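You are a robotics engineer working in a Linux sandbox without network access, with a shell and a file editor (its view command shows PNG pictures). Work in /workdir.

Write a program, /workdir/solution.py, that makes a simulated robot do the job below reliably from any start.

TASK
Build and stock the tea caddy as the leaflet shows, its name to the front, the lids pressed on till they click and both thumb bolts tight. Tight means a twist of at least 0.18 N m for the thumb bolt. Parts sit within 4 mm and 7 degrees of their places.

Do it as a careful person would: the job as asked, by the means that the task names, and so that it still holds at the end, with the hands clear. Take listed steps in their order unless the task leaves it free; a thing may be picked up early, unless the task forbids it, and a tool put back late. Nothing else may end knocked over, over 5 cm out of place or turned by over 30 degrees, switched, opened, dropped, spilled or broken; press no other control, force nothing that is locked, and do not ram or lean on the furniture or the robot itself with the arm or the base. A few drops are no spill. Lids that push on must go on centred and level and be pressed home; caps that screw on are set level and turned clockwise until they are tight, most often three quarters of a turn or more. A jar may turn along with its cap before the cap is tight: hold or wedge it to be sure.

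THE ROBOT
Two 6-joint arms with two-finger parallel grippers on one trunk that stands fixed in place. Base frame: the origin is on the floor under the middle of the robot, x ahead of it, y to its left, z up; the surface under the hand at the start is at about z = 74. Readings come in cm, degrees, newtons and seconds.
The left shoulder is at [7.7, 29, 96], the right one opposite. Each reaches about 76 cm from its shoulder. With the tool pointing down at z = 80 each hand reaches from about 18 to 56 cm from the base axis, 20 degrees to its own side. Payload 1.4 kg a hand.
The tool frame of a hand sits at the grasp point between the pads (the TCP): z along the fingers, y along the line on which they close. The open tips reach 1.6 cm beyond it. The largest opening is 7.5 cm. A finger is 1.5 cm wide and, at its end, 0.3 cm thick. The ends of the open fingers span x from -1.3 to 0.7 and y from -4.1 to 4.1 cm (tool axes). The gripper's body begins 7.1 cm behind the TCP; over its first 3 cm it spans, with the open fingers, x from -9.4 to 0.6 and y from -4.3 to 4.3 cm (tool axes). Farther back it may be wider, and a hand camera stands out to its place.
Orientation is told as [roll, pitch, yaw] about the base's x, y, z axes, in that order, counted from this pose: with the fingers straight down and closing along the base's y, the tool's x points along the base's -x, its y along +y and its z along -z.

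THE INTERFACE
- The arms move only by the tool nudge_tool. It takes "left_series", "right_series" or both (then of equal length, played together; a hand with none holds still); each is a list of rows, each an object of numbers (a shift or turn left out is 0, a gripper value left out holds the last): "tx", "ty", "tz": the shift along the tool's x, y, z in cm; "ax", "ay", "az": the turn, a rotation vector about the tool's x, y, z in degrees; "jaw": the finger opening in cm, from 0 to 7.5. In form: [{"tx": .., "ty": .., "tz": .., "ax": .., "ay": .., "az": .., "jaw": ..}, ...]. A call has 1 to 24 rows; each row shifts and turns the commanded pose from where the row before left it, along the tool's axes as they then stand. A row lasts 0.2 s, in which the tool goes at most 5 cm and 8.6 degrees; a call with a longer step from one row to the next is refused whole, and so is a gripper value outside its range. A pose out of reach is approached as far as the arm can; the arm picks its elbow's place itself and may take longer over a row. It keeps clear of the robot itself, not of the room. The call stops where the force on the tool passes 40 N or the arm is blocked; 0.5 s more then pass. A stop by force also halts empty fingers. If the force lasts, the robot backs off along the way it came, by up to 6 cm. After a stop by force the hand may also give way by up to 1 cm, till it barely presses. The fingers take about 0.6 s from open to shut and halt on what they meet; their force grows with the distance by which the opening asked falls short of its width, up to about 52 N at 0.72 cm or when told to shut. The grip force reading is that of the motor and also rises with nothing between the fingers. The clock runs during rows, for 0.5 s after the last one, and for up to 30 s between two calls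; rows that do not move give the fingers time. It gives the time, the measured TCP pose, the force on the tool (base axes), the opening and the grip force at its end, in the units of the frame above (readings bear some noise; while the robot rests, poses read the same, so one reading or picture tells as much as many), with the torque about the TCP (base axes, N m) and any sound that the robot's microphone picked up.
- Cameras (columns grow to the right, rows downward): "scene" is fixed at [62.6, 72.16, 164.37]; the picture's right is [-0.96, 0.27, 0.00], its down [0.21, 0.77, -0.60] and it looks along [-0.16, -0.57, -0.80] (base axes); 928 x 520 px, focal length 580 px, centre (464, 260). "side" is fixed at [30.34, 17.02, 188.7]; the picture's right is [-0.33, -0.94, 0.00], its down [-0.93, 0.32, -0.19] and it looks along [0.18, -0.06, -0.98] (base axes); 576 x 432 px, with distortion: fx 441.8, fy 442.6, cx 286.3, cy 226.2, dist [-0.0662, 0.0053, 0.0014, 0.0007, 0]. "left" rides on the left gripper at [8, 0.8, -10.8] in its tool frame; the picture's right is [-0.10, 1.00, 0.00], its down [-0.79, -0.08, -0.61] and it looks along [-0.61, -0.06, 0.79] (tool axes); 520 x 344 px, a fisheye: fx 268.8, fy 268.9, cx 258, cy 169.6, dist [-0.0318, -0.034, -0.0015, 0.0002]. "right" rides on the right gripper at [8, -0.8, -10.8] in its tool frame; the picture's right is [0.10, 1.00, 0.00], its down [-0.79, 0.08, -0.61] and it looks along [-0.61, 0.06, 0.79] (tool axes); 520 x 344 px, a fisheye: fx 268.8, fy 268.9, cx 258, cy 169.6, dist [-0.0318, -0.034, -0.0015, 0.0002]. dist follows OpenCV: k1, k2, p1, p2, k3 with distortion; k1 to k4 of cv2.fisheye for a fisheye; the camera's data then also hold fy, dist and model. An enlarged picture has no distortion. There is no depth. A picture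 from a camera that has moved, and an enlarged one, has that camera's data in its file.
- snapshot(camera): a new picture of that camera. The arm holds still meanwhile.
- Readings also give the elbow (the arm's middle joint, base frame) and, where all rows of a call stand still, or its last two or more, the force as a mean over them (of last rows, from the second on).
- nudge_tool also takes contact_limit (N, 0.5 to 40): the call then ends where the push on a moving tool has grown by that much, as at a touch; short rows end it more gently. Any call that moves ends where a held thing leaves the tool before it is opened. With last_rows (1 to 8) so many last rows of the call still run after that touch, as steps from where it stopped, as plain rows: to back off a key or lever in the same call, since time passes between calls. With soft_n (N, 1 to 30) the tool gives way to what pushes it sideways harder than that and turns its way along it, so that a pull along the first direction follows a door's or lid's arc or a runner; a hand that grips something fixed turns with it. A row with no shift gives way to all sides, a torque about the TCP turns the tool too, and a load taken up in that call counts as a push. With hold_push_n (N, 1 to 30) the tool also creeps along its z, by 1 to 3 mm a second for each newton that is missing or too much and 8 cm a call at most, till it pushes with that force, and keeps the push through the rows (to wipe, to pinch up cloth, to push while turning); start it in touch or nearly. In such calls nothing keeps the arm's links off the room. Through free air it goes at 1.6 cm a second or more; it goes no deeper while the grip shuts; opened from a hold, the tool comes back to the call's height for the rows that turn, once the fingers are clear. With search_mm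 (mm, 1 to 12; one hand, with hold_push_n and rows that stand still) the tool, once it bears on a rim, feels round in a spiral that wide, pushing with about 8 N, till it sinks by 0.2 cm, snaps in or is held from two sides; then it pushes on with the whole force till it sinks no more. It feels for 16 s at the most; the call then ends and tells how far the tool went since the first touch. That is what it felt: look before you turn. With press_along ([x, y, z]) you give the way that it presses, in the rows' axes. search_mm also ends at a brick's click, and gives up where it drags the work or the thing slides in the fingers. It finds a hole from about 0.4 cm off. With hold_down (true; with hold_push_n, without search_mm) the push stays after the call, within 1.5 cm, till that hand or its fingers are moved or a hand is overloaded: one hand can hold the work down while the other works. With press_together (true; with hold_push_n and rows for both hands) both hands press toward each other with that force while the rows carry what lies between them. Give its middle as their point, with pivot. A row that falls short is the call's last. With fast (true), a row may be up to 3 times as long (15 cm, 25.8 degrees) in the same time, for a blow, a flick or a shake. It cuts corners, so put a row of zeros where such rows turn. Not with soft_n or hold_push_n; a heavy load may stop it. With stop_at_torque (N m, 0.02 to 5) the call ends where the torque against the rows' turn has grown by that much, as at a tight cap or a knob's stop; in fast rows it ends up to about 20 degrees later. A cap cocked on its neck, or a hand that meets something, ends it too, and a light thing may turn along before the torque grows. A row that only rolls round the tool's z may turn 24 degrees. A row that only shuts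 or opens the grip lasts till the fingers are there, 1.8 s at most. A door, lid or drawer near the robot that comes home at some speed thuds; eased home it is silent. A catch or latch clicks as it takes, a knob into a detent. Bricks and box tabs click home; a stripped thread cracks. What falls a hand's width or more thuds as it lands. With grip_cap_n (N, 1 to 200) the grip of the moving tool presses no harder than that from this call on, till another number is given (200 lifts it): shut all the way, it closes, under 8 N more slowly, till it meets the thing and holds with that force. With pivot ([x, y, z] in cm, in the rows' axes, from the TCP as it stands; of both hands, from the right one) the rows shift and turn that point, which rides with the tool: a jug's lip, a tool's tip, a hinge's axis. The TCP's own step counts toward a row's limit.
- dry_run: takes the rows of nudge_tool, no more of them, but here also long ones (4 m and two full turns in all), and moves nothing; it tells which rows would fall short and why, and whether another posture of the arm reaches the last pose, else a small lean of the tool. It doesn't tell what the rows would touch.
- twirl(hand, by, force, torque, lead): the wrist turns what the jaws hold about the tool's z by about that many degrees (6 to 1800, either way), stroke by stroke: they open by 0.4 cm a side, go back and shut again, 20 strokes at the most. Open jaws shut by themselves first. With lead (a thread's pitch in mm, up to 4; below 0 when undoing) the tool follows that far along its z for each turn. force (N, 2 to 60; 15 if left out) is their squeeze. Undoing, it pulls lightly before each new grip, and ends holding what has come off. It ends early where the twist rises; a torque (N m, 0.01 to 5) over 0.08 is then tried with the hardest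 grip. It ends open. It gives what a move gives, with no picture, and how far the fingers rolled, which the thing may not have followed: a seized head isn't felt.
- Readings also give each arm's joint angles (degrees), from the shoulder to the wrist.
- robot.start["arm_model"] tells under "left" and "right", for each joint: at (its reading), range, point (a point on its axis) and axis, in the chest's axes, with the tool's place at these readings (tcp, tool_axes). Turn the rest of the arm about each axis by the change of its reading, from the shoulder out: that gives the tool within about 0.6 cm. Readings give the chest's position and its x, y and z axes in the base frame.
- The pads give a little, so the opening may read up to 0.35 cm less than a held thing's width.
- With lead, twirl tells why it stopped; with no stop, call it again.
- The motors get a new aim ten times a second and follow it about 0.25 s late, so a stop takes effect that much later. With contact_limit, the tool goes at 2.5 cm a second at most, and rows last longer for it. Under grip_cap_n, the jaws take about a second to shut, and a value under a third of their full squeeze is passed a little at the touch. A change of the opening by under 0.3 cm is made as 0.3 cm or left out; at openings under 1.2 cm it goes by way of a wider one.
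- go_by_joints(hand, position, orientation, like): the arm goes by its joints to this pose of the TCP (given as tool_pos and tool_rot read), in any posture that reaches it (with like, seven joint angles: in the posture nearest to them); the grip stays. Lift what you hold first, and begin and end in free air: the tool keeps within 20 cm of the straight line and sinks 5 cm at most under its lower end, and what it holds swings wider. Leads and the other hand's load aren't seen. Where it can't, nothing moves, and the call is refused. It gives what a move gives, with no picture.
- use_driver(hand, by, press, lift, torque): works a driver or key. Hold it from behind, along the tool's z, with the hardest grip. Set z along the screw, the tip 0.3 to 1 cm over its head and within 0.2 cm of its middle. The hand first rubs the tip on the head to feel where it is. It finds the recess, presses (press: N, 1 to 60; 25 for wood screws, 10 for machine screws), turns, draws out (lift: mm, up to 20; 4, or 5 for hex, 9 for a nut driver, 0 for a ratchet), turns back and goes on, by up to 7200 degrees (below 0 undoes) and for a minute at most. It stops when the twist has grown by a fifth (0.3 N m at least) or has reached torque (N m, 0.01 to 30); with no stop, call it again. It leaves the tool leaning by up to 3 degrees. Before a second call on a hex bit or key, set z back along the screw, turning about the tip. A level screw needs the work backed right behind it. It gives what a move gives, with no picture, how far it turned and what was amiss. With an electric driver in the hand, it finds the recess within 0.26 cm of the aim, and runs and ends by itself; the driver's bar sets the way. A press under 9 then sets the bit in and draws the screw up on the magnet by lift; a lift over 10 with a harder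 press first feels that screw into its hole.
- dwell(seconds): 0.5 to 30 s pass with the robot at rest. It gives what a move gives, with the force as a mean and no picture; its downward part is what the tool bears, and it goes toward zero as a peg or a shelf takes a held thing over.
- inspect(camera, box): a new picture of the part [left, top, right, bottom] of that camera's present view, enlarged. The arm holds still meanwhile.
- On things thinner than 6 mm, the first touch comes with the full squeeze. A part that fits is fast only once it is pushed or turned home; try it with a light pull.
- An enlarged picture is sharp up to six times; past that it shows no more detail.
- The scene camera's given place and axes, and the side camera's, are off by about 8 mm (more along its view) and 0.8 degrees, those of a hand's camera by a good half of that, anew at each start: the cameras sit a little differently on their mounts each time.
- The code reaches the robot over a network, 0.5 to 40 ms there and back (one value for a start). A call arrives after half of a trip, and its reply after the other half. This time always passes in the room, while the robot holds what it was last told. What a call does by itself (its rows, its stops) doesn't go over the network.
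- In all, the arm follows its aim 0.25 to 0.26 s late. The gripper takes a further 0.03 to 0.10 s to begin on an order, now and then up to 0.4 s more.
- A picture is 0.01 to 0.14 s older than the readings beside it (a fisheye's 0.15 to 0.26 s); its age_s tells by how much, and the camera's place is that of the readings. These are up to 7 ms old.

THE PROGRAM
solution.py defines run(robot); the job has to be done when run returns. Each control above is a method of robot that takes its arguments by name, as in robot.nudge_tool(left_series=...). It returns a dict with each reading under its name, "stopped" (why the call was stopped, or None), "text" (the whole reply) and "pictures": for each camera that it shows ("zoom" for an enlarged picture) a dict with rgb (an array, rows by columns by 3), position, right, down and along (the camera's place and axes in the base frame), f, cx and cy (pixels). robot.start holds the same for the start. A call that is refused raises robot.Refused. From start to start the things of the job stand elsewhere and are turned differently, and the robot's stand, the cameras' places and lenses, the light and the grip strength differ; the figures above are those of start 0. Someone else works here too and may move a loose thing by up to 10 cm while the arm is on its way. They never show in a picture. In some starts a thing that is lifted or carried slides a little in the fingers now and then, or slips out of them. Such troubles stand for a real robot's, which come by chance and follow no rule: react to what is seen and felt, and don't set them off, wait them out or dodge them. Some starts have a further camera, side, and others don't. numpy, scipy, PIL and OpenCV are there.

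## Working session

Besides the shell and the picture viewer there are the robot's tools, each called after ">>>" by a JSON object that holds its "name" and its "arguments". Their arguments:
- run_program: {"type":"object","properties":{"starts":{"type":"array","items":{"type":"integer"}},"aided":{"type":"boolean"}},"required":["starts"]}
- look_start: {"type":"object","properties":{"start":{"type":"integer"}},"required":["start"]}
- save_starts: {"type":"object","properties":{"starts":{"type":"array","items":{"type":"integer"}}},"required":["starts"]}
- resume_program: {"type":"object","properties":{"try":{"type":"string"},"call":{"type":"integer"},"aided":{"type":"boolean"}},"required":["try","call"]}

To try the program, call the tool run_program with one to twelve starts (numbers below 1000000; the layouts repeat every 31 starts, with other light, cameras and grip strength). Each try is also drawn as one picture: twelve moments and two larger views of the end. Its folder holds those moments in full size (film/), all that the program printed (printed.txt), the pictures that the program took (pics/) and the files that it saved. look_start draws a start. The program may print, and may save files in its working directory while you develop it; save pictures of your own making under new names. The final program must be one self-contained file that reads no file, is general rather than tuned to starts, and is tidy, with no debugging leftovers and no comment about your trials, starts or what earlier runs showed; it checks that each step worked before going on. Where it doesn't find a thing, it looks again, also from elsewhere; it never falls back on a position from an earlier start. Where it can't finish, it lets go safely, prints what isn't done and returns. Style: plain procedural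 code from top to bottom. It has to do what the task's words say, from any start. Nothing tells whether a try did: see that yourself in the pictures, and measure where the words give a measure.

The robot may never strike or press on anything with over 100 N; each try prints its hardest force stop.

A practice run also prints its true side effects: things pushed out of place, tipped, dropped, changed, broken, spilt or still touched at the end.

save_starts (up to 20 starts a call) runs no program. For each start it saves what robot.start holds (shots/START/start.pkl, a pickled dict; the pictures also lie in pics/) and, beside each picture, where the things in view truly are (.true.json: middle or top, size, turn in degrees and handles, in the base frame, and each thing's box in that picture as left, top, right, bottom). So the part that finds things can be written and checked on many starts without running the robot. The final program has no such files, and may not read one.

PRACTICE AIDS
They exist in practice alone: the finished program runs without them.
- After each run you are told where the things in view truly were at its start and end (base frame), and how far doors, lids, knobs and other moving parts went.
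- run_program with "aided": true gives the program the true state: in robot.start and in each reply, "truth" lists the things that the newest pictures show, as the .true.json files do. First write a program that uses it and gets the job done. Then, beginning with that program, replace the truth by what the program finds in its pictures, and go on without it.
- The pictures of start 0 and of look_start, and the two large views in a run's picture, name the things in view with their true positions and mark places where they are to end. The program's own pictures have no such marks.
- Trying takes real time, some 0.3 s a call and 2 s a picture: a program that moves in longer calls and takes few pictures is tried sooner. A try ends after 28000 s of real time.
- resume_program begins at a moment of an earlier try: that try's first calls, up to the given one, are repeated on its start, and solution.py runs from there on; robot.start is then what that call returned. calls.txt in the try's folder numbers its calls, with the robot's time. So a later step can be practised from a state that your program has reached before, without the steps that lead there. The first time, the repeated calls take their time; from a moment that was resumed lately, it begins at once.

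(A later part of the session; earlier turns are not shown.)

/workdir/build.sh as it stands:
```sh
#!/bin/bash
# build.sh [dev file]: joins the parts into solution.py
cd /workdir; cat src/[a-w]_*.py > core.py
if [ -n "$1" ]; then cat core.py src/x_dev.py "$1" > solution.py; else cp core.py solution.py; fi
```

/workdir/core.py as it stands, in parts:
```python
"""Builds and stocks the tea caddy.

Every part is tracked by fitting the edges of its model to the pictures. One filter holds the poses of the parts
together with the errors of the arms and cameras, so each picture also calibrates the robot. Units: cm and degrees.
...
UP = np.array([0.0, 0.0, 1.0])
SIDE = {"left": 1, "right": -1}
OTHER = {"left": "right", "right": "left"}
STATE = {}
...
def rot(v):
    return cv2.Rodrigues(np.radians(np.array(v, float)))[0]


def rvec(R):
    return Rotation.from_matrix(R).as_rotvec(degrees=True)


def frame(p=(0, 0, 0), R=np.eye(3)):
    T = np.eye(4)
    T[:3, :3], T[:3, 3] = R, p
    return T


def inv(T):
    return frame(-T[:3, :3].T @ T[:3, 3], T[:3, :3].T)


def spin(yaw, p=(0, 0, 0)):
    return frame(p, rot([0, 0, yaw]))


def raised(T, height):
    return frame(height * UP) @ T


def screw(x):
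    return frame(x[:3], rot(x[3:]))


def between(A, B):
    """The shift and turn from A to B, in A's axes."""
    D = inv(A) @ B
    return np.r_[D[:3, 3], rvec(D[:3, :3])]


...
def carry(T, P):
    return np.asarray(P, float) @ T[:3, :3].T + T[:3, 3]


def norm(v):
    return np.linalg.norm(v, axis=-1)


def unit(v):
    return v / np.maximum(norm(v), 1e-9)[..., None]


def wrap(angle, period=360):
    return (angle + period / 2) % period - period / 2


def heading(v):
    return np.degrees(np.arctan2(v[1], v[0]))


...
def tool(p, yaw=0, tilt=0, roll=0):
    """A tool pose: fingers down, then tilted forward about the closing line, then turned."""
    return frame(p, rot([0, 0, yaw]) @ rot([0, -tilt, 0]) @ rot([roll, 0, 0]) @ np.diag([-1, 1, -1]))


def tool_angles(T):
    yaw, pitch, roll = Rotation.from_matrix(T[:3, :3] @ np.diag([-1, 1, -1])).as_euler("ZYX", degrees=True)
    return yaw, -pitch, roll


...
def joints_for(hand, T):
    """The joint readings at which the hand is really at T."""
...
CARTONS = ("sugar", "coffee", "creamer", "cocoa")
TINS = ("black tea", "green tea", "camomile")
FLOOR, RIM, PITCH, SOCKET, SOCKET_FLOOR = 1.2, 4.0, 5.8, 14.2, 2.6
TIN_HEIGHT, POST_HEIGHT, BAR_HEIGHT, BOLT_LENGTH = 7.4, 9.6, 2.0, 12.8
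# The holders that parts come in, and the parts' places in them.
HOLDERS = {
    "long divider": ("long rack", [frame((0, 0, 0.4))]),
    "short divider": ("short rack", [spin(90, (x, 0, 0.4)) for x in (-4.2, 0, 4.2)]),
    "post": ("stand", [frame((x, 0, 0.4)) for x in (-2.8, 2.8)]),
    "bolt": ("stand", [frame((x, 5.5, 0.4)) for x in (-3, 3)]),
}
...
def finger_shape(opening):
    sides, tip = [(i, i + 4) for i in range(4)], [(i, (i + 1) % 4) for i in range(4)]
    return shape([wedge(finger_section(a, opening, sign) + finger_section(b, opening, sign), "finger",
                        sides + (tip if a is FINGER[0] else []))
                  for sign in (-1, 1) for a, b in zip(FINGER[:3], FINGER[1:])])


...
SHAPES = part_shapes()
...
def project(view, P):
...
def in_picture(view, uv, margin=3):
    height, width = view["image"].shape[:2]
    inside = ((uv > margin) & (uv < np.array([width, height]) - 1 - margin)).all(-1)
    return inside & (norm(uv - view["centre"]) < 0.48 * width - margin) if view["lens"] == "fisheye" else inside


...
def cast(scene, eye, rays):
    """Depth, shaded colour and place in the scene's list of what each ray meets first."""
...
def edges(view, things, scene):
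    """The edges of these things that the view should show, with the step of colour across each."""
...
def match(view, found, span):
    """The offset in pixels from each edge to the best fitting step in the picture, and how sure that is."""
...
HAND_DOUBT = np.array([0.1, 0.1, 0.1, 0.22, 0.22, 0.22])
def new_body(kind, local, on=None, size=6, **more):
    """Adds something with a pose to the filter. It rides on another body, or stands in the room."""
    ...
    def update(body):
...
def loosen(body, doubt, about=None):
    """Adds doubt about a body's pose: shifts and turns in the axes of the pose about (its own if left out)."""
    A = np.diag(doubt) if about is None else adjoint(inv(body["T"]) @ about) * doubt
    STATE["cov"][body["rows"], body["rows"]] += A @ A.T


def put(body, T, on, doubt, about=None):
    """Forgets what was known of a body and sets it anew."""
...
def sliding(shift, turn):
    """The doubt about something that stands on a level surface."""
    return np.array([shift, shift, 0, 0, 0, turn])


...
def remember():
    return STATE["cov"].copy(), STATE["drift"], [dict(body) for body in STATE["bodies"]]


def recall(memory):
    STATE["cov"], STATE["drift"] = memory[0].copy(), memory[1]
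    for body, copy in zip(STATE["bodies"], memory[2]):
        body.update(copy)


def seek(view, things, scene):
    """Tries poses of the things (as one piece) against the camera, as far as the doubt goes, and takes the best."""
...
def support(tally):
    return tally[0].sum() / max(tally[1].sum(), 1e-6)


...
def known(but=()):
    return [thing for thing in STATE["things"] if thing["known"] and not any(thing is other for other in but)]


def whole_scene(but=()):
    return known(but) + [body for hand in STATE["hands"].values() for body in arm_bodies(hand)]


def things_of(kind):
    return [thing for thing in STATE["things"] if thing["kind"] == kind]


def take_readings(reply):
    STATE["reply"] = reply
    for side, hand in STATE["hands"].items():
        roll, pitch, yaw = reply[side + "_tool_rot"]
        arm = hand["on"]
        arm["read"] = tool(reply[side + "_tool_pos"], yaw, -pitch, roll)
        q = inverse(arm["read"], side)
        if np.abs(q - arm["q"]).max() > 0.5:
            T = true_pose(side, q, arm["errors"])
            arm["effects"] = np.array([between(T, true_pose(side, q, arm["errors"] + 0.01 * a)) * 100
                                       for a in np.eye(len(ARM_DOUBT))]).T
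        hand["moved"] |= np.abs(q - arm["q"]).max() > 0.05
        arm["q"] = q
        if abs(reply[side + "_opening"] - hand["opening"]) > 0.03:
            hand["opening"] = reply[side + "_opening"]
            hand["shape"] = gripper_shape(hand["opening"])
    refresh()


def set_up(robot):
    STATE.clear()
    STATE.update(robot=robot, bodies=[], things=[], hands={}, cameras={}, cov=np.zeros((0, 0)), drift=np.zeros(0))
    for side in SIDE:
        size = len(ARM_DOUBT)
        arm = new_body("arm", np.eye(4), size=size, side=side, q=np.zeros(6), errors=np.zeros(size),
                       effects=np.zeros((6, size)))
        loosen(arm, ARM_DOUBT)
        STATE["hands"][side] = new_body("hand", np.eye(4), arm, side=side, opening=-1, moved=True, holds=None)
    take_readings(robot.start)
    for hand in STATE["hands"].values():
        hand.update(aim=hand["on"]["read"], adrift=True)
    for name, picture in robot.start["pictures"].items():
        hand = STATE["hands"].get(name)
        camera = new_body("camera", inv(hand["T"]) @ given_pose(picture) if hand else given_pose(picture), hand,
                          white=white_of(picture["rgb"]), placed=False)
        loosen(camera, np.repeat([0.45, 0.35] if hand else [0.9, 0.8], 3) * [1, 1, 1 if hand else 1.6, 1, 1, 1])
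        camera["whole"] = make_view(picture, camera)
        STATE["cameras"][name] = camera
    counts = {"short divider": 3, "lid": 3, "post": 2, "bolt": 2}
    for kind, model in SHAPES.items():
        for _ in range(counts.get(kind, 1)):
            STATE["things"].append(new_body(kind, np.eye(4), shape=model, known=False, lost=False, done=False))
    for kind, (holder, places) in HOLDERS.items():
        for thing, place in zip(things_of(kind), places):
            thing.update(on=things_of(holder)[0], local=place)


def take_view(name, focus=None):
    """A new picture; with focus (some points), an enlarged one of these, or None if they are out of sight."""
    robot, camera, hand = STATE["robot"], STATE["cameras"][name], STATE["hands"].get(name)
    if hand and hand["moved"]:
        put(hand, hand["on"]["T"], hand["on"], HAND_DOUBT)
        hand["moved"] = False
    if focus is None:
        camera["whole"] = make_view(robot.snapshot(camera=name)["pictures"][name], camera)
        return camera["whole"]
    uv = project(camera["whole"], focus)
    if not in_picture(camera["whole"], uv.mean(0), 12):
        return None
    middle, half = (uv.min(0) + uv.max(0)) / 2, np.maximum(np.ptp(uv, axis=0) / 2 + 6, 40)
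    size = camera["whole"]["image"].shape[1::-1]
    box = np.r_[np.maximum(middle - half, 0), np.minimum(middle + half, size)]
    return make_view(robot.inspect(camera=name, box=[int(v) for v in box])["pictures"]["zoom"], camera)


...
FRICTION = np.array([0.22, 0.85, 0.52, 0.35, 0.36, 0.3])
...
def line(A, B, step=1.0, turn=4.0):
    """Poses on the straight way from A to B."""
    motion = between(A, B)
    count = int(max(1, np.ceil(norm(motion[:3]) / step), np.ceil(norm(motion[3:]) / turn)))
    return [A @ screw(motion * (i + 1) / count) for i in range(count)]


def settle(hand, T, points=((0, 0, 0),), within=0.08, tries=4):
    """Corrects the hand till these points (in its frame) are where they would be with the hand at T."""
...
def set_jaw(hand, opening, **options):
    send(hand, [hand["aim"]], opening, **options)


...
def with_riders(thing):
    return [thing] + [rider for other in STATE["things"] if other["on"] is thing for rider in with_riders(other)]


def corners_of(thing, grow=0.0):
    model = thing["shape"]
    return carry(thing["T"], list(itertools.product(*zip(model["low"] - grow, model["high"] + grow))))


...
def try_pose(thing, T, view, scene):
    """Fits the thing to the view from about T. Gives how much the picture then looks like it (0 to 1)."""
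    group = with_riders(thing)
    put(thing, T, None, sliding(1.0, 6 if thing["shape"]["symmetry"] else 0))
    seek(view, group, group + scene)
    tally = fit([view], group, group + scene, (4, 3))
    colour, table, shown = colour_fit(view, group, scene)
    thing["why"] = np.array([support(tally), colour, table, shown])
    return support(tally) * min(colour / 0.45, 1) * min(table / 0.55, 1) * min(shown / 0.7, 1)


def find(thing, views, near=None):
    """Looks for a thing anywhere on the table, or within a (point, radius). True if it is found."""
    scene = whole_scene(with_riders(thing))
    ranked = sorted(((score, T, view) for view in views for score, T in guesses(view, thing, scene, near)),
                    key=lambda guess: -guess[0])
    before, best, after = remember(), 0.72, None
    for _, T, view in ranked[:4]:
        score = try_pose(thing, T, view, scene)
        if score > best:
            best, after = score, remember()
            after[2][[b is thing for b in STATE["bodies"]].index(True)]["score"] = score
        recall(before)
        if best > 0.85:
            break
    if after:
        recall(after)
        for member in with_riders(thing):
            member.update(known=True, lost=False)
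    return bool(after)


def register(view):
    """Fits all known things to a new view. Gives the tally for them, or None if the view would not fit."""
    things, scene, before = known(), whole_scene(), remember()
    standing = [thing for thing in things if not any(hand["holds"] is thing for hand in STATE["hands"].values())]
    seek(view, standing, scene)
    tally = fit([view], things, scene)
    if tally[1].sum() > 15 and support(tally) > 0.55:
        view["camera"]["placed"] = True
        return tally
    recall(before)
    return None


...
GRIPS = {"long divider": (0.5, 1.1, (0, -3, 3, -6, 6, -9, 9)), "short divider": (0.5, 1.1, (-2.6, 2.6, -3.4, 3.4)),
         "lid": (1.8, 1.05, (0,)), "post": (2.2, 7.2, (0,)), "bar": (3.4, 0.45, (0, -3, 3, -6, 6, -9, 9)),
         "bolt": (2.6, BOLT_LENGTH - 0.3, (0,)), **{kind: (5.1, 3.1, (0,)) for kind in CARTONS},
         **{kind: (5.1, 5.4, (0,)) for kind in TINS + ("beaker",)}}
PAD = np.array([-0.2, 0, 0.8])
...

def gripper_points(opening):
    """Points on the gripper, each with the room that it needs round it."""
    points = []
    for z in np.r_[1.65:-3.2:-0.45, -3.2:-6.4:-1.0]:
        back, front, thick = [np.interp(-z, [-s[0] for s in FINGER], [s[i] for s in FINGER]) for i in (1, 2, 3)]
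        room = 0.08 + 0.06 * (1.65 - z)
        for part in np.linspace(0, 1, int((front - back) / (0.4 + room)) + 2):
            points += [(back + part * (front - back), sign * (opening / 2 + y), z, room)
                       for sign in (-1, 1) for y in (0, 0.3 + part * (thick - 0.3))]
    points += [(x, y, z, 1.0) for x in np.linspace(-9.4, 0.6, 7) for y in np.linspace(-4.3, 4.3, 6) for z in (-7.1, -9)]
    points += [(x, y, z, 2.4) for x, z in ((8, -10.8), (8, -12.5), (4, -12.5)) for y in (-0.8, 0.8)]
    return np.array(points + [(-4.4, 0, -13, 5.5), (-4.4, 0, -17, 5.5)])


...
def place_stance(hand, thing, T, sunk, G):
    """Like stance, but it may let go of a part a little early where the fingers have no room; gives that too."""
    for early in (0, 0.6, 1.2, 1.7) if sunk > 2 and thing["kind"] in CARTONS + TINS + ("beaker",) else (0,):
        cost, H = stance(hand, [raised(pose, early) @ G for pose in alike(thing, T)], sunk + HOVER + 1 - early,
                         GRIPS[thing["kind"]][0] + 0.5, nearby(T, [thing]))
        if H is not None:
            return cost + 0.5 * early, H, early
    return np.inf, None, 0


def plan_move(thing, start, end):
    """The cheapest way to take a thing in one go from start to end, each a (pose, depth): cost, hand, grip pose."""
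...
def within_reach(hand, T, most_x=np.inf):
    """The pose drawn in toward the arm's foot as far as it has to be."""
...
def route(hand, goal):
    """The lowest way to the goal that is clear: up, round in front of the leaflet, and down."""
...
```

```bash
cd /workdir; export OMP_NUM_THREADS=1
python3 - <<'E'
p='/workdir/src/d_belief.py'; s=open(p).read()
s=s.replace('''        hand["moved"] |= np.abs(q - arm["q"]).max() > 0.05
        arm["q"] = q
''','''        # What the arm's model leaves unexplained changes as the arm moves on.
        kept, rows = np.exp(-norm(q - arm["q"]) / 25), hand["rows"]
        hand["local"], arm["q"] = screw(kept * between(np.eye(4), hand["local"])), q
        STATE["cov"][rows] *= kept
        STATE["cov"][:, rows] *= kept
        loosen(hand, HAND_DOUBT * np.sqrt(1 - kept ** 2))
''')
s=s.replace('opening=-1, moved=True, holds=None','opening=-1, holds=None')
s=s.replace('''    robot, camera, hand = STATE["robot"], STATE["cameras"][name], STATE["hands"].get(name)
    if hand and hand["moved"]:
        put(hand, hand["on"]["T"], hand["on"], HAND_DOUBT)
        hand["moved"] = False
''','''    robot, camera = STATE["robot"], STATE["cameras"][name]
''')
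s=s.replace('known=False, lost=False, done=False))','known=False, lost=False, done=False,\n                                            sunk=HOLDERS[kind][2] if kind in HOLDERS else 0))')
s=s.replace('for kind, (holder, places) in HOLDERS.items():','for kind, (holder, places, _) in HOLDERS.items():')
s=s.replace('''    take_readings(robot.start)
    for hand in STATE["hands"].values():
        hand.update(aim=hand["on"]["read"], adrift=True)
''','''    take_readings(robot.start)
    for hand in STATE["hands"].values():
        hand.update(aim=hand["on"]["read"], adrift=True, parked=False, friction=FRICTION.copy())
''')
open(p,'w').write(s)
p='/workdir/src/b_shapes.py'; s=open(p).read()
s=s.replace("# The holders that parts come in, and the parts' places in them.","# The holders that parts come in, the parts' places in them, and how deep they sit there.")
s=s.replace('[frame((0, 0, 0.4))]),','[frame((0, 0, 0.4))], 0.6),').replace('(-4.2, 0, 4.2)]),','(-4.2, 0, 4.2)], 0.6),').replace('(-2.8, 2.8)]),','(-2.8, 2.8)], 2.6),').replace('(-3, 3)]),','(-3, 3)], 9.6),')
open(p,'w').write(s)
p='/workdir/src/f_find.py'; s=open(p).read()
s=s[:s.index('def register(view):')]
s=s.replace('''    thing["why"] = np.array([support(tally), colour, table, shown])\n''','')
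s=s.replace('''            after[2][[b is thing for b in STATE["bodies"]].index(True)]["score"] = score\n''','')
s+='''def backdrop(but=()):
    """The things that stand where they were last seen."""
    held = [rider for hand in STATE["hands"].values() if hand["holds"] for rider in with_riders(hand["holds"])]
    return [thing for thing in known(list(but) + held) if not thing["lost"]]


def register(view, but=()):
    """Fits the standing things to a new view, and marks those that are gone. False if the view would not fit."""
    things, scene, before = backdrop(but), whole_scene(), remember()
    if not things:
        return False
    seek(view, things, scene)
    tally = fit([view], things, scene)
    if tally[1].sum() < 10 or support(tally) < 0.5:
        recall(before)
        return False
    view["camera"]["placed"] = True
    for thing, borne, due in zip(things, *tally[:, 0]):
        if thing["on"] is None and due > 10 and borne < 0.25 * due:
            thing["lost"] = True
    return True


def calibrate_camera(hand, views):
    """Finds where a hand's camera sits from the outline of the open fingers in its pictures."""
    fingers = [dict(hand, shape=finger_shape(hand["opening"]))]
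    before, tries = remember(), []
    for view in views:
        seek(view, fingers, fingers)
        tries.append((support(fit(views, fingers, fingers, (4, 3, 3))), remember()))
        recall(before)
    score, after = max(tries, key=lambda attempt: attempt[0])
    recall(after)
    return score


'''
open(p,'w').write(s)
E
cat > src/h_look.py <<'E'
# ---------------------------------------------------------------- looking round

# Poses of the left hand (mirrored for the right) from which its camera overlooks the table: place, yaw, tilt.
LOOKOUTS = (((22, 44, 104), 15, 15), ((30, 36, 102), -50, 33), ((33, 17, 98), -15, 5), ((38, 38, 96), 20, 15))
SEARCH_ORDER = ("tray", "bar", "long rack", "short rack", "stand", "creamer", "cocoa", "beaker", "black tea",
                "green tea", "camomile", "coffee", "sugar", "lid", "post")


def lookout(hand, number):
    (x, y, z), yaw, tilt = LOOKOUTS[number]
    return tool((x, y * SIDE[hand["side"]], z), yaw * SIDE[hand["side"]], tilt)


def travel(hand, goal, jaw=None):
    hand["parked"] = False
    path = route(hand, goal)
    return path is not None and drive(hand, path, jaw=jaw)


def missing():
    return [thing for kind in SEARCH_ORDER for thing in things_of(kind)
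            if thing["on"] is None and (thing["lost"] or not thing["known"])]


def search(views):
    """Fits the known things to new views, and looks in them for the things that are missing."""
    tray = things_of("tray")[0]
    if not tray["known"] and not find(tray, views):
        return
    views = [view for view in views if register(view)]
    for thing in missing():
        find(thing, views, (thing["T"][:3, 3], 13) if thing["known"] else None)


def fixed_views():
    return [take_view(name) for name in STATE["cameras"] if name not in SIDE]


def survey(wanted=None, rounds=2):
    """Looks over the table from the lookouts till everything (or the wanted thing) is found."""
    hands = [hand for hand in STATE["hands"].values() if not hand["holds"]]
    for count in range(rounds * len(LOOKOUTS)):
        views = []
        for hand in hands:
            travel(hand, frame((0, 0, -3 * (count // len(LOOKOUTS)))) @ lookout(hand, count % len(LOOKOUTS)), 7.5)
        for hand in hands:
            camera = STATE["cameras"][hand["side"]]
            earlier = camera["whole"]
            views.append(take_view(hand["side"]))
            if not camera.get("calibrated"):
                camera["calibrated"] = calibrate_camera(hand, [earlier, views[-1]]) > 0.65
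        search(views + (fixed_views() if count < 2 else []))
        if (wanted["known"] and not wanted["lost"]) if wanted else (count >= 2 and not missing()):
            return True
    return False


def park(hand):
    """Takes a hand out of the way, to where its camera watches the tray."""
    if not hand["parked"]:
        hand["parked"] = travel(hand, lookout(hand, 1), 7.5)
        search([take_view(hand["side"])])


def side_views(hand, focus):
    """Enlarged pictures of these points from the two other cameras that see most of them."""
    scene, ranked = whole_scene(), []
    for name, camera in STATE["cameras"].items():
        eye = camera["T"][:3, 3]
        if name != hand["side"] and camera["placed"] and (name not in SIDE or STATE["hands"][name]["parked"]):
            depth, _, owner = cast(scene, eye, unit(focus - eye))
            open_view = (depth > norm(focus - eye) - 4) & in_picture(camera["whole"], project(camera["whole"], focus))
            open_view &= np.array(["rows" in scene[k] and scene[k]["kind"] != "hand" or k < 0 for k in owner])
            ranked.append((open_view.mean() + 0.1 * (name in SIDE), name))
    views = [take_view(name, focus) for seen, name in sorted(ranked, reverse=True)[:2] if seen > 0.5]
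    return [view for view in views if view]


def look(hand, thing, focus=None):
    """Measures a thing with the hand's camera, and with focus from the side too. Gives how well it is borne out."""
    views = [take_view(hand["side"])] + (side_views(hand, focus) if focus is not None else [])
    group = [member for member in with_riders(thing) if member["known"]]
    views = [view for view in views if register(view, group) or view is views[0]]
    scene = whole_scene()
    seek(views[0], group, scene)
    return support(fit(views, group, scene))


E
cat > src/i_handle.py <<'E'
# ---------------------------------------------------------------- picking up and putting down

def foot_points(thing):
    """The corners of a thing's underside, in its own frame."""
    low, high = thing["shape"]["low"], thing["shape"]["high"]
    if not thing["shape"]["symmetry"]:
        return np.zeros((1, 3))
    return np.array([(x, y, 0) for x in (low[0], high[0]) for y in (low[1], high[1])])


def play(thing, shift, turn, tip=0.0):
    """The doubt about a thing that may have shifted and turned a little."""
    return np.array([shift, shift, shift if tip else 0, tip, tip, turn if thing["shape"]["symmetry"] else 0])


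def sight(hand, thing):
    """Measures a thing that is about to be picked up. False if it isn't where it was."""
    base = thing
    while base["on"]:
        base = base["on"]
    before, T = remember(), thing["T"]
    loosen(base, play(base, 0.3, 2))
    if base is not thing:
        loosen(thing, play(thing, 0.05, 0.3, 0.5))
    if look(hand, base) > 0.5 and norm(thing["T"][:3, 3] - T[:3, 3]) < 2:
        return True
    recall(before)
    base["lost"] = True
    if not find(base, [STATE["cameras"][hand["side"]]["whole"]], (base["T"][:3, 3], 13)):
        survey(base)
    return False


def take_hold(hand, thing):
    """Shuts the fingers on a thing, which then rides with the hand. False if the opening isn't the thing's width."""
    width = GRIPS[thing["kind"]][0]
    set_jaw(hand, 0, grip_cap_n=30 if width > 5 else 200)
    if not max(width - 0.5, 0.08) < hand["opening"] < width + 0.4:
        return False
    # The fingers centre the thing and square it up between them.
    local, pad = inv(hand["T"]) @ thing["T"], carry(inv(thing["T"]) @ hand["T"], PAD)
    if thing["shape"]["symmetry"]:
        across = local[:3, np.abs(local[1, :2]).argmax()]
        local[:3, :3] = rot(np.degrees(np.cross(across * np.sign(across[1]), [0, 1, 0]))) @ local[:3, :3]
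    middle = carry(inv(hand["T"]) @ thing["T"], pad * [1 if GRIPS[thing["kind"]][2][1:] else 0, 0, 1])
    local[:3, 3] = middle * [1, 0, 1] - local[:3, :3] @ (pad * [1 if GRIPS[thing["kind"]][2][1:] else 0, 0, 1])
    put(thing, hand["T"] @ local, hand, np.array([0.15, 0.1, 0.15, 0.7, 1.2, 0.7]), hand["T"] @ frame(PAD))
    hand["holds"] = thing
    return True


def let_go(hand, on, T, doubt):
    """Opens the fingers a little; the thing is then taken to be at T."""
    thing = hand["holds"]
    set_jaw(hand, loose_opening(thing))
    hand["holds"] = None
    put(thing, T, on, doubt)


def pick(hand, thing, H):
    """Picks a thing up with the hand at about H, and lifts it clear."""
    width, tips, _ = GRIPS[thing["kind"]]
    G, clear = inv(thing["T"]) @ H, thing["shape"]["high"][2] - tips
    park(STATE["hands"][OTHER[hand["side"]]])
    if thing["lost"] or norm(between(thing["T"] @ G, H)[:3]) > 2:
        return False
    for height in (clear + 6, clear + 1):
        above = within_reach(hand, raised(thing["T"] @ G, height))
        moved = travel(hand, above, min(width + 2, 7.5)) if height > clear + 1 else drive(hand, line(hand["T"], above))
        if not (moved and sight(hand, thing)):
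            return False
    H = thing["T"] @ G
    settle(hand, raised(H, clear + 0.6), within=0.15, tries=2)
    drive(hand, line(raised(H, clear + 0.6), H, 0.7))
    if not (settle(hand, H, within=0.15, tries=3) or norm(between(H, hand["T"])[:3]) < 0.4) or not take_hold(hand, thing):
        set_jaw(hand, min(width + 2, 7.5))
        drive(hand, line(hand["T"], raised(H, clear + 1)))
        return False
    drive(hand, line(hand["T"], raised(hand["T"], thing["sunk"] + 1.5), 0.7))
    return look(hand, thing) > 0.4


def place(hand, on, seat, sunk):
    """Puts the held thing into its seat, a pose on something (or in the room), where it sits sunk deep."""
    thing = hand["holds"]
    base = on or dict(T=np.eye(4))
    _, H, early = place_stance(hand, thing, base["T"] @ seat, sunk, inv(thing["local"]))
    if H is None:
        return False
    seat = inv(base["T"]) @ raised(H, -early) @ thing["local"]

    def aim(height):
        return raised(base["T"] @ seat, height) @ inv(thing["local"])

    def height_now():
        return (thing["T"] - base["T"] @ seat)[2, 3]

    def miss():
        return norm((carry(thing["T"], feet) - carry(base["T"] @ seat, feet))[:, :2]).max()

    def measure():
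        loosen(thing, np.array([0.04, 0.01, 0.04, 0.1, 0.5, 0.1]), hand["T"] @ frame(PAD))
        corners = corners_of(thing, 1.0)
        focus = corners[0] + np.random.default_rng(0).random((40, 3)) @ (corners[[4, 2, 1]] - corners[0])
        return look(hand, thing, focus - 1.0 * UP if sunk else None)

    feet = foot_points(thing)
    if not travel(hand, aim(sunk + 2.2)):
        return False
    loosen(thing, np.array([0.2, 0.02, 0.2, 0.3, 3, 0.3]), hand["T"] @ frame(PAD))
    look(hand, thing)
    for attempt in range(5):
        for _ in range(4):
            settle(hand, aim(sunk + 0.4), carry(thing["local"], feet), 0.03)
            measure()
            if miss() < (0.06 if sunk else 0.4):
                break
        depth = max(sunk - 0.9, early) if sunk else 0
        drive(hand, line(aim(sunk + 0.4), aim(depth), 0.35), True)
        if height_now() < max(sunk - 0.4, depth + 0.3):
            break
        measure()
    else:
        return False
    drive(hand, line(aim(depth), aim(early or -0.4), 0.5), True)
    let_go(hand, on, base["T"] @ seat, play(thing, 0.15, 1.5, 1.0 if sunk else 0))
    thing["sunk"] = sunk
    drive(hand, line(hand["T"], raised(hand["T"], thing["shape"]["high"][2] - GRIPS[thing["kind"]][1] + 2)))
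    borne = look(hand, thing)
    off = between(base["T"] @ seat, thing["T"])
    return borne > 0.4 and norm(off[:3]) < 0.3 and norm(off[3:]) < 5


E
python3 - <<'E'
p='/workdir/src/g_plan.py'; s=open(p).read()
s=s.replace('''def gripper_points(''','''def loose_opening(thing):
    return max(GRIPS[thing["kind"]][0] + 0.6, 1.6)


def gripper_points(''')
s=s.replace('GRIPS[thing["kind"]][0] + 0.5, nearby','loose_opening(thing), nearby')
open(p,'w').write(s)
p='/workdir/src/f_find.py'; s=open(p).read()
s=s.replace('''    fingers = [dict(hand, shape=finger_shape(hand["opening"]))]
''','''    fingers = [new_body("fingers", np.eye(4), hand, shape=finger_shape(hand["opening"]))]
''')
open(p,'w').write(s)
E
cat > src/x_dev.py <<'E'


import pickle, time, os, sys
cv2.setNumThreads(1)
np.set_printoptions(precision=2, suppress=True, linewidth=190)
DEV = dict(calls=0, log=None, n=0, t0=time.time(), truth={})
def drawing(view, things, scene, scale=2, box=None, span=3):
    im=cv2.resize((255*np.clip(view['image'][...,::-1]/1.3,0,1)**.75).astype(np.uint8),None,fx=scale,fy=scale,interpolation=cv2.INTER_CUBIC)
    e=edges(view,things,scene) if things else dict(uv=[])
    if len(e['uv']):
        off,sure=match(view,e,span)
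        for u,n,o,s,w in zip(e['uv'],e['normal'],off,sure,e['weight']):
            t=n[::-1]*(1,-1); col=(0,255,0) if s>.3 and abs(o)<1.1 else (0,0,255)
            a,b=[tuple((((u+k*t*(.5+w)+.5)*scale-.5)*16).astype(int)) for k in (-1,1)]
            cv2.line(im,a,b,col,1,cv2.LINE_AA,4)
    if box is not None:
        u=project(view,box[0]); im=cv2.getRectSubPix(im,(box[1],box[1]),tuple(float(x) for x in (u+.5)*scale))
    return im
def log(*a):
    if DEV['log']: print('%d/%.0f'%(DEV['calls'],STATE['reply']['time']),*a,file=DEV['log'],flush=True)
class Counted:
    def __init__(s,r): s.r=r; s.start=r.start; s.Refused=r.Refused
    def __getattr__(s,n):
        def f(**k):
            DEV['calls']+=1; r=getattr(s.r,n)(**k)
            if r.get('truth'): DEV['truth']=r['truth']
            odd=[l for l in r['text'].split('\n') if l and not l.startswith(('time','left_','right_','chest'))]
            if n not in('snapshot','inspect') and odd: log('  TEXT',n,' | '.join(odd)[:400])
            return r
        return f
def mark(name):
    S={k:v for k,v in STATE.items() if k!='robot'}
    keep={n:c['whole'] for n,c in S['cameras'].items()}
    for c in S['cameras'].values():
        w=c['whole']; c['whole']=dict(w,slopes={},light=None,image=np.zeros(w['image'].shape,np.uint8))
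    S['reply']={k:v for k,v in S['reply'].items() if k!='pictures'}
    import gzip; pickle.dump((DEV['calls'],S),gzip.open(f'state_{name}.pkl','wb',1))
    for n,c in S['cameras'].items(): c['whole']=keep[n]
    log('MARK',name,'real %.0f'%(time.time()-DEV['t0']))
def load(path):
    import gzip; DEV['calls'],S=pickle.load(gzip.open(path,'rb')); STATE.clear(); STATE.update(S)
    for t in STATE['things']: t['shape']=SHAPES[t['kind']]
def begin(robot,path=None):
    DEV['log']=open('log.txt','w'); os.makedirs('ov',exist_ok=True); r=Counted(robot)
    if path: load(path); STATE['robot']=r; take_readings(robot.start)
    else: set_up(r)
    return r
def in_tray(T):
    D=inv(things_of('tray')[0]['T'])@T; return np.r_[D[:3,3],rvec(rot([0,0,-heading(D[:,0])])@D[:3,:3])[:2],heading(D[:,0])]
def true_in_tray(thing):
    L=DEV['truth']; L=L.get('things',L) if isinstance(L,dict) else L
    tr=[t for t in L if t['name']=='tea caddy']; me=[t for t in L if thing['kind'].split()[0] in t['name']]
    if not tr or not me: return ''
    t=min(me,key=lambda t:norm(np.array(t['centre'])-thing['T'][:3,3])); tr=tr[0]; yaw=wrap(tr['yaw']+90,180)-90
    return 'true %s yaw %.0f tilt %s'%(rot([0,0,-yaw])@(np.array(t['centre'])-tr['centre'])+[0,0,2-t['size'][2]/2],wrap(t['yaw']-yaw),t['tilt'])
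_fit,_look,_drive,_register,_find=fit,look,drive,register,find
def fit(views,things,scene,*a):
    DEV['last']=(views,_fit(views,things,scene,*a)); return DEV['last'][1]
def register(view,but=()):
    ok=_register(view,but)
    if 'last' in DEV and (not ok or support(DEV['last'][1])<.62): log('  register',[n for n,c in STATE['cameras'].items() if c is view['camera']],ok,'%.2f of %.0f'%(support(DEV['last'][1]),DEV['last'][1][1].sum()))
    return ok
def find(thing,views,near=None):
    T=thing['T']; ok=_find(thing,views,near)
    if near or not ok: log('  find',thing['kind'],ok,T[:2,3] if near else '',thing['T'][:2,3] if ok else '')
    return ok
def look(hand,thing,focus=None):
    L=thing['local']; s=_look(hand,thing,focus); views,t=DEV['last']; DEV['n']+=1; sc=whole_scene(); names=[]
    for k,v in enumerate(views):
        nm=[n for n,c in STATE['cameras'].items() if c is v['camera']][0]; names.append('%s%.2f/%.0f'%(nm[:2],support(t[:,k]),t[1,k].sum()))
        cv2.imwrite('ov/%03d_%d.jpg'%(DEV['n'],k),drawing(v,known(),sc,2 if k==0 else 1))
    log('look#%d'%DEV['n'],thing['kind'],' '.join(names),'d',between(L,thing['local']),'at',in_tray(thing['T']),true_in_tray(thing) if hand['holds'] or thing['on'] else '')
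    return s
def drive(hand,path,touching=False,jaw=None,**o):
    q0=hand['on']['q'].copy(); want=joints_for(hand,path[-1]); ok=_drive(hand,path,touching,jaw,**o)
    log('  drive',hand['side'][0],len(path),'T' if touching else '',ok,'dq',want-q0,'eq',hand['on']['q']-want,'e',(hand['T']-path[-1])[:3,3],'F',np.array(STATE['reply'][hand['side']+'_ft_force']).round(),'o',hand['opening'])
    return ok
E
cat > e2.py <<'E'
def seats():
    tray=things_of('tray')[0]; cell=lambda i,y: frame(((i-1.5)*PITCH,y,FLOOR))
    L=[('long divider',tray,frame((0,0,FLOOR)),2.8)]
    L+=[('short divider',tray,spin(90,(x,0,FLOOR)),2.8) for x in (-PITCH,0,PITCH)]
    L+=[(k,tray,cell(i,-2.9),2.8) for i,k in enumerate(CARTONS)]
    L+=[(k,tray,cell(i,2.9),2.8) for i,k in enumerate(TINS+('beaker',))]
    return L
def run(robot):
    begin(robot); print('survey',survey()); tray=things_of('tray')[0]
    if tray['T'][1,0]>0: put(tray,tray['T']@spin(180),None,sliding(.3,.5))
    mark('survey')
    for n,(kind,on,seat,sunk) in enumerate(seats()[:6]):
        for attempt in range(2):
            c,h,H,th=min(((*plan_move(t,(t['T'],t['sunk']),(on['T']@seat,sunk)),t) for t in things_of(kind) if not t['done']),key=lambda o:o[0])
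            log('PLAN',kind,c,h and h['side'],h and np.array(tool_angles(H)))
            if not h: break
            if pick(h,th,H): break
        if not h or not h['holds']: print(kind,'not picked'); return
        ok=place(h,on,seat,sunk); th['done']=True; print(kind,ok,end='; '); mark(n)
        if h['holds']: return
E
./build.sh e2.py; python3 -c "import ast;ast.parse(open('solution.py').read())"; python3 -m pyflakes core.py 2>&1 | head
```

```text
python3.13: No module named pyflakes
```

>>> {"name": "run_program", "arguments": {"starts": [1,5,6,4], "aided": true}}

```text
start 1: the program ran to its end; ended at 340 s after 280 calls; force stops 0; side effects: none; picture: runs/011_start1/film.png
truly, at the start (base frame, cm): tea caddy middle [46.4, 20.3, 76.0], turned -91.0 degrees; long divider middle [33.3, 16.8, 75.8], turned -86.0 degrees; short divider middle [48.4, -1.8, 75.8], turned -89.0 degrees; short divider middle [48.4, -6.0, 75.8], turned -89.0 degrees; short divider middle [48.4, -10.2, 75.8], turned -89.0 degrees; sugar carton middle [36.5, -5.5, 76.3], turned -83.0 degrees; coffee carton middle [26.0, -20.6, 76.3], turned 20.0 degrees; creamer carton middle [35.2, -21.2, 76.3], turned -30.0 degrees; cocoa carton middle [34.1, -13.3, 76.3], turned 1.0 degrees; black tea tin middle [60.5, 54.4, 77.7], turned 46.0 degrees; green tea tin middle [26.0, 59.2, 77.7], turned 39.0 degrees; camomile tin middle [43.8, 43.9, 77.7], turned -174.0 degrees; spoon beaker middle [44.3, 60.3, 77.7], turned 91.0 degrees; handle post middle [51.7, -17.6, 79.2], turned -101.0 degrees; handle post middle [50.6, -23.1, 79.2], turned -101.0 degrees; handle bar middle [25.3, 21.5, 75.0], turned -95.0 degrees
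truly, at the end (base frame, cm): tea caddy middle [46.4, 20.3, 76.0], turned -91.0 degrees; long divider middle [46.4, 20.3, 76.6], turned -91.0 degrees; short divider middle [46.5, 26.1, 76.6], turned -91.0 degrees; short divider middle [46.4, 20.3, 76.6], turned -91.0 degrees; short divider middle [46.3, 14.5, 76.6], turned -91.0 degrees; sugar carton middle [43.5, 29.1, 77.5], turned -1.0 degrees; coffee carton middle [43.4, 23.4, 77.5], turned -1.0 degrees; creamer carton middle [35.2, -21.2, 76.3], turned -30.0 degrees; cocoa carton middle [34.1, -13.3, 76.3], turned 1.0 degrees; black tea tin middle [60.5, 54.4, 77.7], turned 46.0 degrees; green tea tin middle [26.0, 59.2, 77.7], turned 39.0 degrees; camomile tin middle [43.8, 43.9, 77.7], turned -174.0 degrees; spoon beaker middle [44.3, 60.3, 77.7], turned 91.0 degrees; handle post middle [51.7, -17.6, 79.2], turned -101.0 degrees; handle post middle [50.6, -23.1, 79.2], turned -101.0 degrees; handle bar middle [25.3, 21.5, 75.0], turned -95.0 degrees
survey True
long divider True; short divider True; short divider True; short divider True; sugar True; coffee True;

start 5: the program ran to its end; ended at 342 s after 294 calls; force stops 0; side effects: none; picture: runs/011_start5/film.png
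truly, at the start (base frame, cm): tea caddy middle [44.1, 2.8, 76.0], turned -95.0 degrees; long divider middle [29.3, 5.4, 75.8], turned -86.0 degrees; short divider middle [50.1, -18.8, 75.8], turned -78.0 degrees; short divider middle [50.9, -22.9, 75.8], turned -78.0 degrees; short divider middle [51.8, -27.0, 75.8], turned -78.0 degrees; sugar carton middle [38.7, -42.8, 76.3], turned -36.0 degrees; coffee carton middle [25.0, -36.0, 76.3], turned -139.0 degrees; creamer carton middle [37.1, -33.9, 76.3], turned 174.0 degrees; cocoa carton middle [24.4, -22.2, 76.3], turned -154.0 degrees; black tea tin middle [43.0, 24.7, 77.7], turned -18.0 degrees; green tea tin middle [41.2, 36.0, 77.7], turned 72.0 degrees; camomile tin middle [60.7, 29.0, 77.7], turned 53.0 degrees; spoon beaker middle [48.9, 44.4, 77.7], turned 177.0 degrees; handle post middle [54.7, -34.4, 79.2], turned -96.0 degrees; handle post middle [54.2, -40.0, 79.2], turned -96.0 degrees; handle bar middle [22.7, 3.7, 75.0], turned -89.0 degrees
truly, at the end (base frame, cm): tea caddy middle [44.1, 2.8, 76.0], turned -95.0 degrees; long divider middle [44.1, 2.8, 76.6], turned -95.0 degrees; short divider middle [44.6, 8.5, 76.6], turned -95.0 degrees; short divider middle [44.1, 2.8, 76.6], turned -95.0 degrees; short divider middle [43.6, -3.0, 76.6], turned -95.0 degrees; sugar carton middle [38.7, -42.8, 76.3], turned -36.0 degrees; coffee carton middle [25.0, -36.0, 76.3], turned -139.0 degrees; creamer carton middle [37.1, -33.9, 76.3], turned 174.0 degrees; cocoa carton middle [24.4, -22.2, 76.3], turned -154.0 degrees; black tea tin middle [43.0, 24.7, 77.7], turned -18.0 degrees; green tea tin middle [41.2, 36.0, 77.7], turned 72.0 degrees; camomile tin middle [60.7, 29.0, 77.7], turned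 53.0 degrees; spoon beaker middle [48.9, 44.4, 77.7], turned 177.0 degrees; handle post middle [54.7, -34.4, 79.2], turned -96.0 degrees; handle post middle [54.2, -40.0, 79.2], turned -96.0 degrees; handle bar middle [22.7, 3.7, 75.0], turned -89.0 degrees
survey True
long divider True; short divider True; short divider True; short divider True; sugar not picked

start 6: the program crashed; ended at 286 s after 241 calls; force stops 0; side effects: none; picture: runs/011_start6/film.png
truly, at the start (base frame, cm): tea caddy middle [42.0, 3.3, 76.0], turned -90.0 degrees; long divider middle [29.8, 4.6, 75.8], turned -99.0 degrees; short divider middle [45.4, -19.0, 75.8], turned -93.0 degrees; short divider middle [45.2, -23.2, 75.8], turned -93.0 degrees; short divider middle [45.0, -27.4, 75.8], turned -93.0 degrees; sugar carton middle [63.4, -25.2, 76.3], turned 140.0 degrees; coffee carton middle [22.0, -28.8, 76.3], turned 7.0 degrees; creamer carton middle [32.2, -21.9, 76.3], turned 40.0 degrees; cocoa carton middle [31.0, -38.5, 76.3], turned 126.0 degrees; black tea tin middle [50.2, 38.8, 77.7], turned 71.0 degrees; green tea tin middle [55.5, 0.7, 77.7], turned -69.0 degrees; camomile tin middle [53.2, 30.5, 77.7], turned 77.0 degrees; spoon beaker middle [32.9, 43.7, 77.7], turned 21.0 degrees; handle post middle [41.2, -34.2, 79.2], turned -88.0 degrees; handle post middle [41.4, -39.8, 79.2], turned -88.0 degrees; handle bar middle [21.5, -7.0, 75.0], turned -95.0 degrees
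truly, at the end (base frame, cm): tea caddy middle [42.0, 3.3, 76.0], turned -90.0 degrees; long divider middle [42.0, 3.3, 76.6], turned -90.0 degrees; short divider middle [42.0, 3.3, 76.6], turned -90.0 degrees; short divider middle [41.9, 9.1, 76.6], turned -90.0 degrees; short divider middle [42.0, -2.5, 76.6], turned -90.0 degrees; sugar carton middle [63.4, -25.3, 76.3], turned 140.0 degrees; coffee carton middle [22.0, -28.8, 76.3], turned 7.0 degrees; creamer carton middle [32.2, -21.9, 76.3], turned 40.0 degrees; cocoa carton middle [31.0, -38.5, 76.3], turned 126.0 degrees; black tea tin middle [50.2, 38.8, 77.7], turned 71.0 degrees; green tea tin middle [55.5, 0.7, 77.7], turned -69.0 degrees; camomile tin middle [53.2, 30.5, 77.7], turned 77.0 degrees; spoon beaker middle [32.9, 43.7, 77.7], turned 21.0 degrees; handle post middle [41.2, -34.2, 79.2], turned -88.0 degrees; handle post middle [41.4, -39.8, 79.2], turned -88.0 degrees; handle bar middle [21.5, -7.0, 75.0], turned -95.0 degrees
survey True
long divider True; short divider True; short divider True; short divider True; Traceback (most recent call last):
  File "<frozen runpy>", line 203, in _run_module_as_main
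  File "<frozen runpy>", line 88, in _run_code
  File "solution.py", line 1475, in run
    if pick(h,th,H): break
       ~~~~^^^^^^^^
  File "solution.py", line 1318, in pick
    if not (moved and sight(hand, thing)):
                      ~~~~~^^^^^^^^^^^^^
  File "solution.py", line 1270, in sight
    loosen(base, play(base, 0.3, 2))
                 ~~~~^^^^^^^^^^^^^^
  File "solution.py", line 1261, in play
    return np.array([shift, shift, shift if tip else 0, tip, tip, turn if thing["shape"]["symmetry"] else 0])
                                                                          ~~~~~^^^^^^^^^
KeyError: 'shape'

start 4: the program crashed; ended at 254 s after 194 calls; force stops 0; side effects: none; picture: runs/011_start4/film.png
truly, at the start (base frame, cm): tea caddy middle [44.2, 17.1, 76.0], turned -90.0 degrees; long divider middle [31.7, 8.0, 75.8], turned -99.0 degrees; short divider middle [54.8, -5.2, 75.8], turned -100.0 degrees; short divider middle [54.1, -9.4, 75.8], turned -100.0 degrees; short divider middle [53.4, -13.5, 75.8], turned -100.0 degrees; sugar carton middle [39.2, -9.3, 76.3], turned 87.0 degrees; coffee carton middle [32.7, -17.0, 76.3], turned 106.0 degrees; creamer carton middle [27.1, -32.5, 76.3], turned 57.0 degrees; cocoa carton middle [21.5, -20.5, 76.3], turned -127.0 degrees; black tea tin middle [49.6, 48.1, 77.7], turned -63.0 degrees; green tea tin middle [39.6, 52.3, 77.7], turned -175.0 degrees; camomile tin middle [25.5, 56.2, 77.7], turned 120.0 degrees; spoon beaker middle [56.6, 32.3, 77.7], turned -134.0 degrees; handle post middle [53.9, -23.8, 79.2], turned -86.0 degrees; handle post middle [54.3, -29.4, 79.2], turned -86.0 degrees; handle bar middle [22.4, 5.6, 75.0], turned -90.0 degrees
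truly, at the end (base frame, cm): tea caddy middle [44.2, 17.1, 76.0], turned -90.0 degrees; long divider middle [44.3, 17.1, 76.6], turned -90.0 degrees; short divider middle [44.3, 22.9, 76.6], turned -90.0 degrees; short divider middle [45.6, 17.1, 78.3], turned -89.0 degrees; short divider middle [44.3, 11.3, 76.6], turned -90.0 degrees; sugar carton middle [39.2, -9.3, 76.3], turned 87.0 degrees; coffee carton middle [32.7, -17.0, 76.3], turned 106.0 degrees; creamer carton middle [27.1, -32.5, 76.3], turned 57.0 degrees; cocoa carton middle [21.5, -20.5, 76.3], turned -127.0 degrees; black tea tin middle [49.6, 48.1, 77.7], turned -63.0 degrees; green tea tin middle [39.6, 52.3, 77.7], turned -175.0 degrees; camomile tin middle [25.5, 56.2, 77.7], turned 120.0 degrees; spoon beaker middle [56.6, 32.3, 77.7], turned -134.0 degrees; handle post middle [53.9, -23.8, 79.2], turned -86.0 degrees; handle post middle [54.3, -29.4, 79.2], turned -86.0 degrees; handle bar middle [22.4, 5.6, 75.0], turned -90.0 degrees
survey True
long divider True; short divider True; short divider True; short divider True; Traceback (most recent call last):
  File "<frozen runpy>", line 203, in _run_module_as_main
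  File "<frozen runpy>", line 88, in _run_code
  File "solution.py", line 1475, in run
    if pick(h,th,H): break
       ~~~~^^^^^^^^
  File "solution.py", line 1318, in pick
    if not (moved and sight(hand, thing)):
                      ~~~~~^^^^^^^^^^^^^
  File "solution.py", line 1270, in sight
    loosen(base, play(base, 0.3, 2))
                 ~~~~^^^^^^^^^^^^^^
  File "solution.py", line 1261, in play
    return np.array([shift, shift, shift if tip else 0, tip, tip, turn if thing["shape"]["symmetry"] else 0])
                                                                          ~~~~~^^^^^^^^^
KeyError: 'shape'
```

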